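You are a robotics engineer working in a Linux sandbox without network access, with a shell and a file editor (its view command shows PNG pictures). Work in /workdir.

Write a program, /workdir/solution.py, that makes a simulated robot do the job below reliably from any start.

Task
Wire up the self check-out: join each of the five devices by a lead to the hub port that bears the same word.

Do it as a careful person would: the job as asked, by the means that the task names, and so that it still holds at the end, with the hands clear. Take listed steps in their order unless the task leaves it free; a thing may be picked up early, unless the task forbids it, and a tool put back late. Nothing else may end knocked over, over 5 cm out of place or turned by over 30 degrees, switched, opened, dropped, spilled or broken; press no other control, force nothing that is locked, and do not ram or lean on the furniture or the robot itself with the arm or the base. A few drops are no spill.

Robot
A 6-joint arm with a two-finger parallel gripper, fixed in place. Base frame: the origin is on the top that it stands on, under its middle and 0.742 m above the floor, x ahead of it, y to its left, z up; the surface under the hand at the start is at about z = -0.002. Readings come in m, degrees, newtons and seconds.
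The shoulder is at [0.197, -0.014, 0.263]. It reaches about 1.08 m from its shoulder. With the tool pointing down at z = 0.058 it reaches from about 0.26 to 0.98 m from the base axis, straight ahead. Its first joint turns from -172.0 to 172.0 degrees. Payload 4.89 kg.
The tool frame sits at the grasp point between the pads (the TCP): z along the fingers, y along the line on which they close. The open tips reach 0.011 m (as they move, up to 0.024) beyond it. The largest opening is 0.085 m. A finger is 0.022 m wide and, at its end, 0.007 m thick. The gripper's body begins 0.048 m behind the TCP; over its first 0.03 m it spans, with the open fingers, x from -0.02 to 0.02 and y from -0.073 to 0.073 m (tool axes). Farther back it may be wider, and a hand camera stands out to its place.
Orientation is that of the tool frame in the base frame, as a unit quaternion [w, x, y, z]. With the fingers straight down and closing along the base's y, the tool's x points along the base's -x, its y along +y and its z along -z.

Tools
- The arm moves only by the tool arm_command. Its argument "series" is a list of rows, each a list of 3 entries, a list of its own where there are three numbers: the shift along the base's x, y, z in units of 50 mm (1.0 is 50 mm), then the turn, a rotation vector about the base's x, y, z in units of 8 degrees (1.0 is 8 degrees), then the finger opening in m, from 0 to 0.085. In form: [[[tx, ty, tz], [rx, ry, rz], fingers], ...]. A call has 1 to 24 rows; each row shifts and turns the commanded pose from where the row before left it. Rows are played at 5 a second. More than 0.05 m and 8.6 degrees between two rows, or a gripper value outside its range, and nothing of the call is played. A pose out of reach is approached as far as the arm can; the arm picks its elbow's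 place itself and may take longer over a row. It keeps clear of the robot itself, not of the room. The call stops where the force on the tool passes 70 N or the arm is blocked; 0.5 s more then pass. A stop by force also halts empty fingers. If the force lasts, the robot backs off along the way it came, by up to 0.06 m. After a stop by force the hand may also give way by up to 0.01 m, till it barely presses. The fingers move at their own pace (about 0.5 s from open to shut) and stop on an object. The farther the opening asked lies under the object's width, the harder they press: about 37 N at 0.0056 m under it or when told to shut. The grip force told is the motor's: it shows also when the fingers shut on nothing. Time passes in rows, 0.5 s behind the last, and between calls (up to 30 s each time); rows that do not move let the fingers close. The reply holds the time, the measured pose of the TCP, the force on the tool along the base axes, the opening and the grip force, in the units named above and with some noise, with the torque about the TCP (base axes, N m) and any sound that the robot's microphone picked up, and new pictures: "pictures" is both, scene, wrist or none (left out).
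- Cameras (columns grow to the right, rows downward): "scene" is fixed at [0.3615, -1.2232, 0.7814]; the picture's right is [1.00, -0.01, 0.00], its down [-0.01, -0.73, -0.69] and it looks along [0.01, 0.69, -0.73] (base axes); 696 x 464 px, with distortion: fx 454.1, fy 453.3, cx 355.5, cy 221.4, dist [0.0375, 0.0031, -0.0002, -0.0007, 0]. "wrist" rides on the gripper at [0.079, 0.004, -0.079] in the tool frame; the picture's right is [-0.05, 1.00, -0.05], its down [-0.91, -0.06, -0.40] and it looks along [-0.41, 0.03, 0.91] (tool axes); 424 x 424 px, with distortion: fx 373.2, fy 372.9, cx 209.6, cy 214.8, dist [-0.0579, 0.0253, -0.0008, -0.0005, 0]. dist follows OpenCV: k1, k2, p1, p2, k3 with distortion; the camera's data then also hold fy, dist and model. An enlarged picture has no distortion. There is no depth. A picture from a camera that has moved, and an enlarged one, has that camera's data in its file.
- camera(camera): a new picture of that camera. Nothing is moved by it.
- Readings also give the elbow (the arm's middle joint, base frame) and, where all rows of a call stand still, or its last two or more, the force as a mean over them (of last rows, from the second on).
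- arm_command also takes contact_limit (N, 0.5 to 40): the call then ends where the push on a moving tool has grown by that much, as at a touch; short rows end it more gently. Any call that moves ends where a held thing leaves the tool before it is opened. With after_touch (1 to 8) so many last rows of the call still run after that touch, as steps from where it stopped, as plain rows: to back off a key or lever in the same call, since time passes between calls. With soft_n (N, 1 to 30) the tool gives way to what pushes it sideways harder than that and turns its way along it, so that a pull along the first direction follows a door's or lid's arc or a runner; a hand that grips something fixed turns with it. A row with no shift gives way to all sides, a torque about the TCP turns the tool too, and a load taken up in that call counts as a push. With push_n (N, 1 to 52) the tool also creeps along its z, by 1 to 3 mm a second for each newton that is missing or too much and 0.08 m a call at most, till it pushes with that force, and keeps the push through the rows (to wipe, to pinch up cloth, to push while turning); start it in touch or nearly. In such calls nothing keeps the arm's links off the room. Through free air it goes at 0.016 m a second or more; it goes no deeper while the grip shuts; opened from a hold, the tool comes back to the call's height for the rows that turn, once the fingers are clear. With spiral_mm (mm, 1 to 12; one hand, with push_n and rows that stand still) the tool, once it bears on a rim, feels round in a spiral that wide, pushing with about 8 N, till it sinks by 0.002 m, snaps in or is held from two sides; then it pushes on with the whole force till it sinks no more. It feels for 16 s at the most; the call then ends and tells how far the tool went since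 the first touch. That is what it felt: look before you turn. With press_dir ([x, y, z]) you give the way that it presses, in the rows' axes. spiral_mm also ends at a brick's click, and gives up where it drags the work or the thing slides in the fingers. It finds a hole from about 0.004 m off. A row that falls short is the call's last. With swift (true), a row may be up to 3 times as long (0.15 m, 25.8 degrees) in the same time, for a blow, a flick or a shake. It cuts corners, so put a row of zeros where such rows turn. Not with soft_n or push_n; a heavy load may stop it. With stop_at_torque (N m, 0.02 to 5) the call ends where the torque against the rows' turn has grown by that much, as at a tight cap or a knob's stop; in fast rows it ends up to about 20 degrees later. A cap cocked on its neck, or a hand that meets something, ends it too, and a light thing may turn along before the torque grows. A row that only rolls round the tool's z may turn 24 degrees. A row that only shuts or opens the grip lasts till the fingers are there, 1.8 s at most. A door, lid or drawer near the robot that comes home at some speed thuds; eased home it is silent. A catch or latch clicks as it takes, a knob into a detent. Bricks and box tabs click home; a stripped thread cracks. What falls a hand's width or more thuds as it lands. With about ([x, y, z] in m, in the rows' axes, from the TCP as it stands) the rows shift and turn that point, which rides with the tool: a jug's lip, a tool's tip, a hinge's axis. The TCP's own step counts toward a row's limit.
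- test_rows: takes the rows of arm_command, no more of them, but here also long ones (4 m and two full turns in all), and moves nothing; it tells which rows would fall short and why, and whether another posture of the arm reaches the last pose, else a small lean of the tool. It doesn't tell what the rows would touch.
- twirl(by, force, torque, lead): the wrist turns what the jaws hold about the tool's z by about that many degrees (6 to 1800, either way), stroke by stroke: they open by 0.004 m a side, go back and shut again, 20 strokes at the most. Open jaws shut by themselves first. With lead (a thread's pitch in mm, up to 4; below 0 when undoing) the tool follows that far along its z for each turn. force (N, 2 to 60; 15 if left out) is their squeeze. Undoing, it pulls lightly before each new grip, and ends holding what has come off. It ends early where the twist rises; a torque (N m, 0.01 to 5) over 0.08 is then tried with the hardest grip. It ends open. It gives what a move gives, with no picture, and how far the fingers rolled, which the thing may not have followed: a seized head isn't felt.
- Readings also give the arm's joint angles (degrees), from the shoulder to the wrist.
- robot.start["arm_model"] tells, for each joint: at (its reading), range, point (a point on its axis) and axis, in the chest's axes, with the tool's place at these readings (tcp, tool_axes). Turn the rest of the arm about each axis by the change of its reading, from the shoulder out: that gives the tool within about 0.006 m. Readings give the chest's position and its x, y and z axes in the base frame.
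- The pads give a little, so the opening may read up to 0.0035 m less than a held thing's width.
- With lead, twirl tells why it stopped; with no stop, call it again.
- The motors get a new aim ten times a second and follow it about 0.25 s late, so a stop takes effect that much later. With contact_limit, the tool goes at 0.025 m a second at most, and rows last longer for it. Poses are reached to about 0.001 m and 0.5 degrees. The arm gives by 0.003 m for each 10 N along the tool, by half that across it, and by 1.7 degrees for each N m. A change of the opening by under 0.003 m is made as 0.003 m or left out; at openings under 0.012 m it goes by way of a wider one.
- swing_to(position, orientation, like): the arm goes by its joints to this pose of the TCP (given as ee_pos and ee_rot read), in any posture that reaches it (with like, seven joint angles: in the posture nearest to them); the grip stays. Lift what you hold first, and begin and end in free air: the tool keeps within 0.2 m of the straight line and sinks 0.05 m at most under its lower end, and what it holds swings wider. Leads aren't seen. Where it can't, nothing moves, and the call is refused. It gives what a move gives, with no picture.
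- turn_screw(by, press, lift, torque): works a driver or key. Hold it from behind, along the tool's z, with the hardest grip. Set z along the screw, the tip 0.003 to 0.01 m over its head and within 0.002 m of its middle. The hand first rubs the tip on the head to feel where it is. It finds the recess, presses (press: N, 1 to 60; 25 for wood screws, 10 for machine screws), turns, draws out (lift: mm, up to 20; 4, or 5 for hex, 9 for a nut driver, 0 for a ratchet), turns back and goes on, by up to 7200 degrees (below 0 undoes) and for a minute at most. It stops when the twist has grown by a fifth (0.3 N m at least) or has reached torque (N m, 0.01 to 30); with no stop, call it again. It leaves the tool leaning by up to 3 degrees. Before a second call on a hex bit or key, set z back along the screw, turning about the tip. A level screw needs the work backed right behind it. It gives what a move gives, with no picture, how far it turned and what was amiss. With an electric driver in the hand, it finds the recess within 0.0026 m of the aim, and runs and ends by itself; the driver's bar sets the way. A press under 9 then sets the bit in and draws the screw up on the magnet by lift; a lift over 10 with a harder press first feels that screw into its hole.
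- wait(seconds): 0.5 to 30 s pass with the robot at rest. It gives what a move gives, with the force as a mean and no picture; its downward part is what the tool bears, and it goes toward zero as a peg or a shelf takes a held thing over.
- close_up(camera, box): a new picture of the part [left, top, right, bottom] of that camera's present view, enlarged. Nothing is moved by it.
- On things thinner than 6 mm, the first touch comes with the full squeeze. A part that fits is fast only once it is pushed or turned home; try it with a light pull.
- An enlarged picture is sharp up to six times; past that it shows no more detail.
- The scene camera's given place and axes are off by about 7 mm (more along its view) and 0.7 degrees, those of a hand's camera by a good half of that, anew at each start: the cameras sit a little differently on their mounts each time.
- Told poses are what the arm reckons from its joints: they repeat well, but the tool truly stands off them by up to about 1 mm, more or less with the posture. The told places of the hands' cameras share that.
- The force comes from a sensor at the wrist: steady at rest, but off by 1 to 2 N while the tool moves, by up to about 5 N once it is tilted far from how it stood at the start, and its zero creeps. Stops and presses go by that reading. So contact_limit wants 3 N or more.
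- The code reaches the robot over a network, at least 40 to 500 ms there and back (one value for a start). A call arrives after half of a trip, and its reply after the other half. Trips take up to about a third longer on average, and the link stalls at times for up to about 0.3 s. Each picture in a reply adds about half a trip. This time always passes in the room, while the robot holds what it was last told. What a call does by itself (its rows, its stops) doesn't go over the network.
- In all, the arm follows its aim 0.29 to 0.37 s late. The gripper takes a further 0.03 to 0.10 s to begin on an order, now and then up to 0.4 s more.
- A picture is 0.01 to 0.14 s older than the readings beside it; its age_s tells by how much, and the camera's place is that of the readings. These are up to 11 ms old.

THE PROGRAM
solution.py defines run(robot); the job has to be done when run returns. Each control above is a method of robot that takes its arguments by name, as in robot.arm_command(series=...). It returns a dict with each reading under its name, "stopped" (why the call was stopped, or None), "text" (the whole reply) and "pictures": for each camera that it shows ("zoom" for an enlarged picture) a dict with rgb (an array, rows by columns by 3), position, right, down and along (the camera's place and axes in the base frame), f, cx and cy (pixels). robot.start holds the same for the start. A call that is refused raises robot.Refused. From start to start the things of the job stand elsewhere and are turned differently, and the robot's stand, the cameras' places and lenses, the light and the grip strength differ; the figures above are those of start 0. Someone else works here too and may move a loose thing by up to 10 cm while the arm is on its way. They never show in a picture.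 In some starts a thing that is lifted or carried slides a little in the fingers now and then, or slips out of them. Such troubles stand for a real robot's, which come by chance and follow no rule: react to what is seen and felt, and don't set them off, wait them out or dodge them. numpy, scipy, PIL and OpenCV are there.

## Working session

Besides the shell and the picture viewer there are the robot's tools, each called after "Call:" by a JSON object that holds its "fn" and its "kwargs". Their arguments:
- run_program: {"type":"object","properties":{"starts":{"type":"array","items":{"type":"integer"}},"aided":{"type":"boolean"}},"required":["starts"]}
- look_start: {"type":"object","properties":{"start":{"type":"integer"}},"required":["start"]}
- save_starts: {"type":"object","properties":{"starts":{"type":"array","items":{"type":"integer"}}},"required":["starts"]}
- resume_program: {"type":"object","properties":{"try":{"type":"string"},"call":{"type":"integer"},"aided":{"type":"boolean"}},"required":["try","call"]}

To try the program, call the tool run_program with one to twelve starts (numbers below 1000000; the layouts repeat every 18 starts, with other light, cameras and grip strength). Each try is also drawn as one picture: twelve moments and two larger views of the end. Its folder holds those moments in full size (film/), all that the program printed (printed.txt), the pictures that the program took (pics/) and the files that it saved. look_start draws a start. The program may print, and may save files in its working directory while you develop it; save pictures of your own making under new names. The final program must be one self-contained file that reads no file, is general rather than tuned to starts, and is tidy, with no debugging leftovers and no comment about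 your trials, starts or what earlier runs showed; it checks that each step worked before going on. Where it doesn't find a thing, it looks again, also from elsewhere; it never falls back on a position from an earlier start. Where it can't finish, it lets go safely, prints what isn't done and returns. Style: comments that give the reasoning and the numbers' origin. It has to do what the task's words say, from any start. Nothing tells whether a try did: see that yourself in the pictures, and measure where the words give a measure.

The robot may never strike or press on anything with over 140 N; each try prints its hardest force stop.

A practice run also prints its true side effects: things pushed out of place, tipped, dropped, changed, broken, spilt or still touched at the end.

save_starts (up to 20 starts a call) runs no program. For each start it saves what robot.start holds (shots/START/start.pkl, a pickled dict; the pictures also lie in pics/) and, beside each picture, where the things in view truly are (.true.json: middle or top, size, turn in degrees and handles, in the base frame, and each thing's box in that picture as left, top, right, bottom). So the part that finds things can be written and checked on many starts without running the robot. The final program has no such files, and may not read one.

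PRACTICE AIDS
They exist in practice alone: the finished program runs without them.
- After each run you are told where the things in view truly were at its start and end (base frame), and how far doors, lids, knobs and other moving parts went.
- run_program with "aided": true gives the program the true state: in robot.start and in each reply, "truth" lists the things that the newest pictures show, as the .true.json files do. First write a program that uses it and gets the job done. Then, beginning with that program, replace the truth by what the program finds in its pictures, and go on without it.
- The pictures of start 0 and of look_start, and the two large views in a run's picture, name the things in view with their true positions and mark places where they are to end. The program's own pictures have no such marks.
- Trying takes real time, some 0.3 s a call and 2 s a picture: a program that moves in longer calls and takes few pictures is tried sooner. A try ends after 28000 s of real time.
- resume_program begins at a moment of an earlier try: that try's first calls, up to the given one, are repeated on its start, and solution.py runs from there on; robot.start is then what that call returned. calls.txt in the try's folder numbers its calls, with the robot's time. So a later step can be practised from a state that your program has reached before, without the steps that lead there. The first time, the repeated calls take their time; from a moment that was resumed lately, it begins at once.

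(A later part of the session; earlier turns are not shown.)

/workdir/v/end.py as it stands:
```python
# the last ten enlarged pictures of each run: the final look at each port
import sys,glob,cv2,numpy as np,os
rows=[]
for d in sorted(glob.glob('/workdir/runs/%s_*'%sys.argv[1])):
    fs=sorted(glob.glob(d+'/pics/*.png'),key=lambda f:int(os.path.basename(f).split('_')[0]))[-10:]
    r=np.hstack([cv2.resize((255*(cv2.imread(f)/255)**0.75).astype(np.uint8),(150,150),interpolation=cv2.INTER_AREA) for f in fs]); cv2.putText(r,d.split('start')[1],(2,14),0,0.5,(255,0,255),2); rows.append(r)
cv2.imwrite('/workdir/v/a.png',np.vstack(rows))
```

Call:
{"fn": "run_program", "kwargs": {"starts": [30006,31017,32009,33000,34010,35005,37004,38013,39007,40016,41016,42001]}}

```text
start 30006: the program ran to its end; ended at 723 s after 622 calls; force stops 0; side effects: none; picture: runs/045_start30006/film.png
truly, at the start (base frame, m): grey lead middle [0.33, -0.25, 0.001]; grey plug middle [0.395, -0.307, 0.004], turned -95.0 degrees; grey plug middle [0.392, -0.221, 0.004], turned -117.0 degrees; black lead middle [0.248, -0.232, 0.001]; black plug middle [0.327, -0.394, 0.004], turned -102.0 degrees; black plug middle [0.397, -0.094, 0.004], turned -88.0 degrees; yellow lead middle [0.33, -0.689, 0.001]; yellow plug middle [0.438, -0.431, 0.004], turned -58.0 degrees; yellow plug middle [0.489, -0.922, 0.004], turned -98.0 degrees; blue lead middle [0.349, -0.699, 0.002]; blue plug middle [0.347, -0.53, 0.004], turned -48.0 degrees; blue plug middle [0.49, -0.728, 0.004], turned -36.0 degrees; red lead middle [0.408, -0.613, 0.001]; red plug middle [0.434, -0.546, 0.004], turned -58.0 degrees; red plug middle [0.465, -0.594, 0.004], turned -25.0 degrees
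truly, at the end (base frame, m): grey lead middle [0.399, -0.299, 0.033]; grey plug middle [0.475, -0.344, 0.038], turned -78.0 degrees; grey plug middle [0.449, -0.226, 0.038], turned -77.0 degrees; black lead middle [0.345, -0.263, 0.012]; black plug middle [0.484, -0.39, 0.038], turned -79.0 degrees; black plug middle [0.419, -0.089, 0.037], turned -77.0 degrees; yellow lead middle [0.402, -0.663, 0.009]; yellow plug middle [0.497, -0.436, 0.038], turned -78.0 degrees; yellow plug middle [0.585, -0.846, 0.038], turned -79.0 degrees; blue lead middle [0.439, -0.626, 0.015]; blue plug middle [0.507, -0.482, 0.038], turned -78.0 degrees; blue plug middle [0.561, -0.731, 0.038], turned -78.0 degrees; red lead middle [0.47, -0.591, 0.034]; red plug middle [0.517, -0.528, 0.038], turned -78.0 degrees; red plug middle [0.538, -0.629, 0.038], turned -78.0 degrees
All five leads are plugged in at both ends.

start 31017: the program ran to its end; ended at 847 s after 768 calls; force stops 0; side effects: none; picture: runs/045_start31017/film.png
truly, at the start (base frame, m): grey lead middle [0.706, -0.464, -0.006]; grey plug middle [0.629, -0.464, -0.003], turned 121.0 degrees; grey plug middle [0.659, -0.519, -0.003], turned 99.0 degrees; black lead middle [0.715, -0.395, -0.006]; black plug middle [0.549, -0.464, -0.003], turned 150.0 degrees; black plug middle [0.807, -0.545, -0.003], turned 158.0 degrees; yellow lead middle [0.312, -0.27, -0.006]; yellow plug middle [0.495, -0.438, -0.002], turned 159.0 degrees; yellow plug middle [0.097, -0.332, -0.002], turned -172.0 degrees; blue lead middle [0.34, -0.263, -0.004]; blue plug middle [0.452, -0.37, -0.002], turned -172.0 degrees; blue plug middle [0.209, -0.363, -0.002], turned 169.0 degrees; red lead middle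 [0.316, -0.324, -0.006]; red plug middle [0.364, -0.386, -0.003], turned -179.0 degrees; red plug middle [0.276, -0.382, -0.003], turned -170.0 degrees
truly, at the end (base frame, m): grey lead middle [0.619, -0.502, 0.026]; grey plug middle [0.548, -0.552, 0.032], turned 167.0 degrees; grey plug middle [0.663, -0.579, 0.032], turned 167.0 degrees; black lead middle [0.669, -0.472, 0.006]; black plug middle [0.501, -0.541, 0.032], turned 167.0 degrees; black plug middle [0.8, -0.612, 0.032], turned 167.0 degrees; yellow lead middle [0.272, -0.392, 0.01]; yellow plug middle [0.454, -0.532, 0.032], turned 167.0 degrees; yellow plug middle [0.045, -0.436, 0.032], turned 166.0 degrees; blue lead middle [0.308, -0.4, 0.008]; blue plug middle [0.407, -0.521, 0.032], turned 167.0 degrees; blue plug middle [0.16, -0.464, 0.032], turned 166.0 degrees; red lead middle [0.323, -0.442, 0.024]; red plug middle [0.36, -0.511, 0.032], turned 167.0 degrees; red plug middle [0.261, -0.487, 0.032], turned 167.0 degrees
All five leads are plugged in at both ends.

start 32009: the program ran to its end; ended at 1062 s after 730 calls; force stops 0; side effects: none; picture: runs/045_start32009/film.png
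truly, at the start (base frame, m): grey lead middle [0.703, -0.315, -0.001]; grey plug middle [0.669, -0.386, -0.001], turned -159.0 degrees; grey plug middle [0.779, -0.367, 0.0], turned -160.0 degrees; black lead middle [0.779, -0.335, -0.004]; black plug middle [0.595, -0.411, -0.001], turned 164.0 degrees; black plug middle [0.894, -0.46, -0.001], turned 146.0 degrees; yellow lead middle [0.298, -0.202, -0.004]; yellow plug middle [0.496, -0.369, 0.0], turned 171.0 degrees; yellow plug middle [0.087, -0.297, 0.0], turned -153.0 degrees; blue lead middle [0.32, -0.249, -0.004]; blue plug middle [0.47, -0.348, 0.0], turned -171.0 degrees; blue plug middle [0.176, -0.332, 0.0], turned -172.0 degrees; red lead middle [0.309, -0.354, -0.004]; red plug middle [0.377, -0.397, 0.0], turned -156.0 degrees; red plug middle [0.294, -0.419, 0.0], turned -147.0 degrees
truly, at the end (base frame, m): grey lead middle [0.682, -0.4, 0.029]; grey plug middle [0.618, -0.462, 0.033], turned 178.0 degrees; grey plug middle [0.739, -0.467, 0.034], turned 178.0 degrees; black lead middle [0.725, -0.357, 0.008]; black plug middle [0.572, -0.46, 0.033], turned 177.0 degrees; black plug middle [0.879, -0.474, 0.033], turned 177.0 degrees; yellow lead middle [0.327, -0.307, 0.005]; yellow plug middle [0.525, -0.459, 0.033], turned 178.0 degrees; yellow plug middle [0.105, -0.44, 0.033], turned 178.0 degrees; blue lead middle [0.359, -0.353, 0.009]; blue plug middle [0.478, -0.456, 0.033], turned 177.0 degrees; blue plug middle [0.222, -0.446, 0.033], turned 178.0 degrees; red lead middle [0.381, -0.394, 0.03]; red plug middle [0.43, -0.455, 0.034], turned 178.0 degrees; red plug middle [0.327, -0.45, 0.033], turned 177.0 degrees
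All five leads are plugged in at both ends.

start 33000: the program ran to its end; ended at 760 s after 612 calls; force stops 0; side effects: none; picture: runs/045_start33000/film.png
truly, at the start (base frame, m): grey lead middle [0.703, -0.462, 0.001]; grey plug middle [0.622, -0.421, 0.004], turned 99.0 degrees; grey plug middle [0.654, -0.521, 0.004], turned 91.0 degrees; black lead middle [0.683, -0.349, 0.002]; black plug middle [0.481, -0.397, 0.004], turned 145.0 degrees; black plug middle [0.812, -0.506, 0.004], turned 177.0 degrees; yellow lead middle [0.347, -0.294, 0.002]; yellow plug middle [0.536, -0.469, 0.005], turned 167.0 degrees; yellow plug middle [0.115, -0.369, 0.005], turned 166.0 degrees; blue lead middle [0.337, -0.297, 0.004]; blue plug middle [0.405, -0.411, 0.005], turned 145.0 degrees; blue plug middle [0.19, -0.373, 0.005], turned 158.0 degrees; red lead middle [0.264, -0.365, 0.001]; red plug middle [0.303, -0.436, 0.004], turned 174.0 degrees; red plug middle [0.208, -0.409, 0.004], turned 173.0 degrees
truly, at the end (base frame, m): grey lead middle [0.607, -0.505, 0.031]; grey plug middle [0.531, -0.551, 0.038], turned 165.0 degrees; grey plug middle [0.649, -0.581, 0.038], turned 166.0 degrees; black lead middle [0.625, -0.486, 0.026]; black plug middle [0.485, -0.539, 0.038], turned 167.0 degrees; black plug middle [0.784, -0.617, 0.038], turned 166.0 degrees; yellow lead middle [0.291, -0.355, 0.011]; yellow plug middle [0.44, -0.529, 0.038], turned 165.0 degrees; yellow plug middle [0.034, -0.423, 0.038], turned 164.0 degrees; blue lead middle [0.293, -0.392, 0.015]; blue plug middle [0.395, -0.518, 0.038], turned 166.0 degrees; blue plug middle [0.147, -0.455, 0.038], turned 165.0 degrees; red lead middle [0.314, -0.437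, 0.034]; red plug middle [0.35, -0.507, 0.038], turned 166.0 degrees; red plug middle [0.248, -0.479, 0.038], turned 166.0 degrees
All five leads are plugged in at both ends.

start 34010: the program ran to its end; ended at 752 s after 669 calls; force stops 0; side effects: none; picture: runs/045_start34010/film.png
truly, at the start (base frame, m): grey lead middle [0.265, -0.335, -0.003]; grey plug middle [0.35, -0.366, 0.0], turned -99.0 degrees; grey plug middle [0.314, -0.285, 0.0], turned -86.0 degrees; black lead middle [0.231, -0.289, -0.003]; black plug middle [0.352, -0.433, 0.0], turned -86.0 degrees; black plug middle [0.329, -0.129, 0.0], turned -86.0 degrees; yellow lead middle [0.291, -0.736, -0.002]; yellow plug middle [0.383, -0.576, 0.001], turned -94.0 degrees; yellow plug middle [0.488, -0.932, 0.0], turned -99.0 degrees; blue lead middle [0.252, -0.686, -0.001]; blue plug middle [0.365, -0.548, 0.0], turned -81.0 degrees; blue plug middle [0.332, -0.792, 0.001], turned -68.0 degrees; red lead middle [0.373, -0.71, -0.003]; red plug middle [0.403, -0.635, 0.0], turned -57.0 degrees; red plug middle [0.443, -0.724, 0.0], turned -56.0 degrees
truly, at the end (base frame, m): grey lead middle [0.394, -0.343, 0.027]; grey plug middle [0.462, -0.398, 0.033], turned -87.0 degrees; grey plug middle [0.453, -0.276, 0.033], turned -85.0 degrees; black lead middle [0.346, -0.297, 0.009]; black plug middle [0.465, -0.444, 0.033], turned -86.0 degrees; black plug middle [0.444, -0.136, 0.033], turned -86.0 degrees; yellow lead middle [0.348, -0.72, 0.006]; yellow plug middle [0.47, -0.491, 0.034], turned -86.0 degrees; yellow plug middle [0.5, -0.909, 0.033], turned -87.0 degrees; blue lead middle [0.386, -0.668, 0.011]; blue plug middle [0.474, -0.537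, 0.033], turned -86.0 degrees; blue plug middle [0.493, -0.791, 0.033], turned -87.0 degrees; red lead middle [0.423, -0.639, 0.03]; red plug middle [0.477, -0.583, 0.034], turned -86.0 degrees; red plug middle [0.484, -0.688, 0.033], turned -86.0 degrees
All five leads are plugged in at both ends.

start 35005: the program ran to its end; ended at 790 s after 640 calls; force stops 0; side effects: none; picture: runs/045_start35005/film.png
truly, at the start (base frame, m): grey lead middle [0.667, -0.387, -0.006]; grey plug middle [0.659, -0.452, -0.003], turned -129.0 degrees; grey plug middle [0.74, -0.433, -0.003], turned -162.0 degrees; black lead middle [0.714, -0.378, -0.006]; black plug middle [0.533, -0.436, -0.003], turned -176.0 degrees; black plug middle [0.853, -0.523, -0.003], turned 167.0 degrees; yellow lead middle [0.299, -0.205, -0.006]; yellow plug middle [0.529, -0.318, -0.002], turned -163.0 degrees; yellow plug middle [0.07, -0.382, -0.002], turned 160.0 degrees; blue lead middle [0.4, -0.344, -0.005]; blue plug middle [0.466, -0.475, -0.002], turned 133.0 degrees; blue plug middle [0.245, -0.391, -0.002], turned 155.0 degrees; red lead middle [0.428, -0.411, -0.006]; red plug middle [0.375, -0.46, -0.002], turned 94.0 degrees; red plug middle [0.371, -0.402, -0.002], turned 133.0 degrees
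truly, at the end (base frame, m): grey lead middle [0.656, -0.452, 0.027]; grey plug middle [0.587, -0.507, 0.033], turned 172.0 degrees; grey plug middle [0.705, -0.524, 0.032], turned 172.0 degrees; black lead middle [0.716, -0.413, 0.007]; black plug middle [0.539, -0.499, 0.032], turned 172.0 degrees; black plug middle [0.843, -0.545, 0.033], turned 171.0 degrees; yellow lead middle [0.297, -0.32, 0.004]; yellow plug middle [0.492, -0.495, 0.033], turned 171.0 degrees; yellow plug middle [0.076, -0.432, 0.032], turned 171.0 degrees; blue lead middle [0.328, -0.37, 0.009]; blue plug middle [0.444, -0.487, 0.033], turned 171.0 degrees; blue plug middle [0.193, -0.45, 0.033], turned 171.0 degrees; red lead middle [0.355, -0.414, 0.028]; red plug middle [0.396, -0.481, 0.033], turned 171.0 degrees; red plug middle [0.296, -0.465, 0.033], turned 172.0 degrees
All five leads are plugged in at both ends.

start 37004: the program ran to its end; ended at 881 s after 710 calls; force stops 0; side effects: none; picture: runs/045_start37004/film.png
truly, at the start (base frame, m): grey lead middle [0.212, -0.368, 0.001]; grey plug middle [0.287, -0.412, 0.004], turned -78.0 degrees; grey plug middle [0.264, -0.299, 0.004], turned -79.0 degrees; black lead middle [0.137, -0.401, 0.001]; black plug middle [0.296, -0.496, 0.004], turned -36.0 degrees; black plug middle [0.174, -0.23, 0.004], turned -68.0 degrees; yellow lead middle [0.112, -0.707, 0.001]; yellow plug middle [0.142, -0.568, 0.005], turned -133.0 degrees; yellow plug middle [0.332, -0.885, 0.005], turned -95.0 degrees; blue lead middle [0.217, -0.669, 0.002]; blue plug middle [0.318, -0.55, 0.005], turned -93.0 degrees; blue plug middle [0.321, -0.805, 0.005], turned -102.0 degrees; red lead middle [0.221,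 -0.743, 0.002]; red plug middle [0.226, -0.658, 0.005], turned -35.0 degrees; red plug middle [0.279, -0.731, 0.005], turned -22.0 degrees
truly, at the end (base frame, m): grey lead middle [0.27, -0.361, 0.032]; grey plug middle [0.337, -0.418, 0.038], turned -87.0 degrees; grey plug middle [0.329, -0.296, 0.038], turned -86.0 degrees; black lead middle [0.221, -0.301, 0.014]; black plug middle [0.34, -0.465, 0.038], turned -86.0 degrees; black plug middle [0.321, -0.157, 0.038], turned -86.0 degrees; yellow lead middle [0.215, -0.735, 0.01]; yellow plug middle [0.345, -0.511, 0.038], turned -87.0 degrees; yellow plug middle [0.37, -0.93, 0.038], turned -86.0 degrees; blue lead middle [0.26, -0.691, 0.016]; blue plug middle [0.348, -0.557, 0.038], turned -86.0 degrees; blue plug middle [0.364, -0.812, 0.038], turned -87.0 degrees; red lead middle [0.297, -0.66, 0.033]; red plug middle [0.351, -0.603, 0.038], turned -86.0 degrees; red plug middle [0.357, -0.708, 0.038], turned -86.0 degrees
All five leads are plugged in at both ends.

start 38013: the program ran to its end; ended at 811 s after 670 calls; force stops 0; side effects: none; picture: runs/045_start38013/film.png
truly, at the start (base frame, m): grey lead middle [0.151, -0.372, -0.002]; grey plug middle [0.164, -0.45, -0.001], turned -124.0 degrees; grey plug middle [0.253, -0.345, -0.001], turned -84.0 degrees; black lead middle [0.176, -0.301, -0.001]; black plug middle [0.351, -0.434, -0.001], turned -95.0 degrees; black plug middle [0.208, -0.137, -0.001], turned -99.0 degrees; yellow lead middle [0.217, -0.696, -0.004]; yellow plug middle [0.326, -0.453, 0.0], turned -90.0 degrees; yellow plug middle [0.374, -0.871, 0.0], turned -86.0 degrees; blue lead middle [0.306, -0.675, -0.004]; blue plug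 middle [0.401, -0.558, 0.0], turned -88.0 degrees; blue plug middle [0.424, -0.77, 0.0], turned -80.0 degrees; red lead middle [0.298, -0.679, -0.004]; red plug middle [0.354, -0.646, 0.0], turned -112.0 degrees; red plug middle [0.355, -0.703, 0.0], turned -58.0 degrees
truly, at the end (base frame, m): grey lead middle [0.305, -0.318, 0.029]; grey plug middle [0.38, -0.366, 0.035], turned -81.0 degrees; grey plug middle [0.36, -0.25, 0.035], turned -81.0 degrees; black lead middle [0.254, -0.289, 0.015]; black plug middle [0.388, -0.414, 0.035], turned -80.0 degrees; black plug middle [0.337, -0.111, 0.035], turned -81.0 degrees; yellow lead middle [0.302, -0.708, 0.005]; yellow plug middle [0.397, -0.462, 0.035], turned -81.0 degrees; yellow plug middle [0.467, -0.876, 0.035], turned -81.0 degrees; blue lead middle [0.33, -0.651, 0.011]; blue plug middle [0.406, -0.51, 0.035], turned -80.0 degrees; blue plug middle [0.448, -0.76, 0.035], turned -80.0 degrees; red lead middle [0.363, -0.617, 0.029]; red plug middle [0.414, -0.558, 0.035], turned -81.0 degrees; red plug middle [0.431, -0.657, 0.035], turned -80.0 degrees
All five leads are plugged in at both ends.

start 39007: the program ran to its end; ended at 717 s after 621 calls; force stops 0; side effects: none; picture: runs/045_start39007/film.png
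truly, at the start (base frame, m): grey lead middle [0.216, -0.36, -0.007]; grey plug middle [0.272, -0.43, -0.004], turned -100.0 degrees; grey plug middle [0.286, -0.325, -0.004], turned -117.0 degrees; black lead middle [0.222, -0.287, -0.006]; black plug middle [0.328, -0.448, -0.004], turned -126.0 degrees; black plug middle [0.352, -0.196, -0.004], turned -110.0 degrees; yellow lead middle [0.041, -0.697, -0.007]; yellow plug middle [0.128, -0.441, -0.003], turned -104.0 degrees; yellow plug middle [0.155, -0.946, -0.003], turned -78.0 degrees; blue lead middle [0.123, -0.637, -0.007]; blue plug middle [0.212, -0.562, -0.003], turned -119.0 degrees; blue plug middle [0.236, -0.756, -0.003], turned -94.0 degrees; red lead middle [0.138, -0.663, -0.007]; red plug middle [0.18, -0.604, -0.003], turned -84.0 degrees; red plug middle [0.214, -0.703, -0.003], turned -85.0 degrees
truly, at the end (base frame, m): grey lead middle [0.285, -0.358, 0.027]; grey plug middle [0.34, -0.426, 0.032], turned -99.0 degrees; grey plug middle [0.358, -0.308, 0.032], turned -99.0 degrees; black lead middle [0.248, -0.307, 0.007]; black plug middle [0.333, -0.473, 0.032], turned -99.0 degrees; black plug middle [0.38, -0.17, 0.032], turned -99.0 degrees; yellow lead middle [0.146, -0.709, 0.002]; yellow plug middle [0.328, -0.521, 0.031], turned -99.0 degrees; yellow plug middle [0.263, -0.937, 0.032], turned -99.0 degrees; blue lead middle [0.205, -0.679, 0.008]; blue plug middle [0.32, -0.57, 0.031], turned -99.0 degrees; blue plug middle [0.281, -0.82, 0.032], turned -99.0 degrees; red lead middle [0.246, -0.659, 0.027]; red plug middle [0.313, -0.617, 0.031], turned -99.0 degrees; red plug middle [0.297, -0.717, 0.032], turned -99.0 degrees
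All five leads are plugged in at both ends.

start 40016: the program ran to its end; ended at 777 s after 645 calls; force stops 0; side effects: none; picture: runs/045_start40016/film.png
truly, at the start (base frame, m): grey lead middle [0.749, -0.308, -0.001]; grey plug middle [0.718, -0.368, 0.002], turned -159.0 degrees; grey plug middle [0.771, -0.377, 0.002], turned 153.0 degrees; black lead middle [0.744, -0.216, -0.001]; black plug middle [0.622, -0.349, 0.002], turned -167.0 degrees; black plug middle [0.882, -0.347, 0.002], turned -168.0 degrees; yellow lead middle [0.327, -0.127, -0.001]; yellow plug middle [0.581, -0.211, 0.003], turned -106.0 degrees; yellow plug middle [0.218, -0.297, 0.003], turned -151.0 degrees; blue lead middle [0.413, -0.186, -0.001]; blue plug middle [0.503, -0.302, 0.003], turned 159.0 degrees; blue plug middle [0.294, -0.269, 0.003], turned -178.0 degrees; red lead middle [0.402, -0.326, -0.001]; red plug middle [0.396, -0.404, 0.002], turned 138.0 degrees; red plug middle [0.314, -0.324, 0.002], turned 113.0 degrees
truly, at the end (base frame, m): grey lead middle [0.707, -0.397, 0.032]; grey plug middle [0.642, -0.456, 0.038], turned 174.0 degrees; grey plug middle [0.758, -0.468, 0.038], turned 174.0 degrees; black lead middle [0.768, -0.346, 0.013]; black plug middle [0.593, -0.451, 0.038], turned 174.0 degrees; black plug middle [0.897, -0.483, 0.037], turned 174.0 degrees; yellow lead middle [0.342, -0.279, 0.009]; yellow plug middle [0.544, -0.447, 0.038], turned 174.0 degrees; yellow plug middle [0.126, -0.403, 0.038], turned 174.0 degrees; blue lead middle [0.377, -0.337, 0.014]; blue plug middle [0.494, -0.442, 0.038], turned 174.0 degrees; blue plug middle [0.243, -0.416, 0.038], turned 174.0 degrees; red lead middle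 [0.402, -0.372, 0.033]; red plug middle [0.445, -0.437, 0.038], turned 174.0 degrees; red plug middle [0.347, -0.427, 0.038], turned 174.0 degrees
All five leads are plugged in at both ends.

start 41016: the program ran to its end; ended at 827 s after 673 calls; force stops 0; side effects: none; picture: runs/045_start41016/film.png
truly, at the start (base frame, m): grey lead middle [0.201, -0.317, -0.001]; grey plug middle [0.281, -0.37, 0.001], turned -90.0 degrees; grey plug middle [0.251, -0.252, 0.001], turned -83.0 degrees; black lead middle [0.083, -0.293, -0.001]; black plug middle [0.221, -0.414, 0.001], turned -87.0 degrees; black plug middle [0.179, -0.143, 0.001], turned -83.0 degrees; yellow lead middle [0.171, -0.664, -0.001]; yellow plug middle [0.306, -0.42, 0.002], turned -60.0 degrees; yellow plug middle [0.271, -0.888, 0.002], turned -110.0 degrees; blue lead middle [0.248, -0.639, -0.001]; blue plug middle [0.352, -0.487, 0.002], turned -66.0 degrees; blue plug middle [0.335, -0.715, 0.002], turned -58.0 degrees; red lead middle [0.256, -0.632, -0.001]; red plug middle [0.325, -0.573, 0.002], turned -78.0 degrees; red plug middle [0.299, -0.702, 0.002], turned -109.0 degrees
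truly, at the end (base frame, m): grey lead middle [0.298, -0.317, 0.029]; grey plug middle [0.366, -0.373, 0.037], turned -87.0 degrees; grey plug middle [0.359, -0.254, 0.036], turned -87.0 degrees; black lead middle [0.251, -0.276, 0.011]; black plug middle [0.369, -0.421, 0.037], turned -87.0 degrees; black plug middle [0.352, -0.115, 0.037], turned -86.0 degrees; yellow lead middle [0.245, -0.683, 0.007]; yellow plug middle [0.373, -0.469, 0.036], turned -87.0 degrees; yellow plug middle [0.395, -0.888, 0.036], turned -87.0 degrees; blue lead middle [0.285, -0.648, 0.013]; blue plug middle [0.375, -0.517, 0.036], turned -87.0 degrees; blue plug middle [0.39, -0.77, 0.037], turned -87.0 degrees; red lead middle [0.322, -0.619, 0.032]; red plug middle [0.379, -0.565, 0.036], turned -87.0 degrees; red plug middle [0.384, -0.666, 0.036], turned -87.0 degrees
All five leads are plugged in at both ends.

start 42001: the program ran to its end; ended at 754 s after 705 calls; force stops 0; side effects: none; picture: runs/045_start42001/film.png
truly, at the start (base frame, m): grey lead middle [0.769, -0.276, -0.001]; grey plug middle [0.736, -0.358, 0.002], turned -156.0 degrees; grey plug middle [0.866, -0.304, 0.002], turned -139.0 degrees; black lead middle [0.843, -0.222, -0.001]; black plug middle [0.631, -0.34, 0.002], turned 140.0 degrees; black plug middle [1.003, -0.3, 0.002], turned 177.0 degrees; yellow lead middle [0.415, -0.153, -0.001]; yellow plug middle [0.593, -0.279, 0.003], turned 132.0 degrees; yellow plug middle [0.169, -0.285, 0.003], turned 156.0 degrees; blue lead middle [0.395, -0.233, -0.001]; blue plug middle [0.564, -0.319, 0.003], turned -144.0 degrees; blue plug middle [0.25, -0.334, 0.003], turned 170.0 degrees; red lead middle [0.432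, -0.283, -0.001]; red plug middle [0.477, -0.325, 0.002], turned -179.0 degrees; red plug middle [0.433, -0.351, 0.002], turned -137.0 degrees
truly, at the end (base frame, m): grey lead middle [0.758, -0.307, 0.034]; grey plug middle [0.705, -0.377, 0.038], turned -176.0 degrees; grey plug middle [0.819, -0.369, 0.039], turned -176.0 degrees; black lead middle [0.802, -0.26, 0.013]; black plug middle [0.655, -0.38, 0.038], turned -177.0 degrees; black plug middle [0.96, -0.361, 0.039], turned -177.0 degrees; yellow lead middle [0.38, -0.252, 0.008]; yellow plug middle [0.605, -0.385, 0.038], turned -176.0 degrees; yellow plug middle [0.186, -0.411, 0.038], turned -177.0 degrees; blue lead middle [0.426, -0.298, 0.014]; blue plug middle [0.555, -0.388, 0.038], turned -176.0 degrees; blue plug middle [0.304, -0.404, 0.038], turned -176.0 degrees; red lead middle [0.453, -0.334, 0.034]; red plug middle [0.506, -0.392, 0.038], turned -176.0 degrees; red plug middle [0.408, -0.397, 0.039], turned -176.0 degrees
All five leads are plugged in at both ends.
```

```bash
cd /workdir && export OMP_NUM_THREADS=1 && cp solution.py /tmp/solution_045.py && python3 v/end.py 045
```

```text
(no output)
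```

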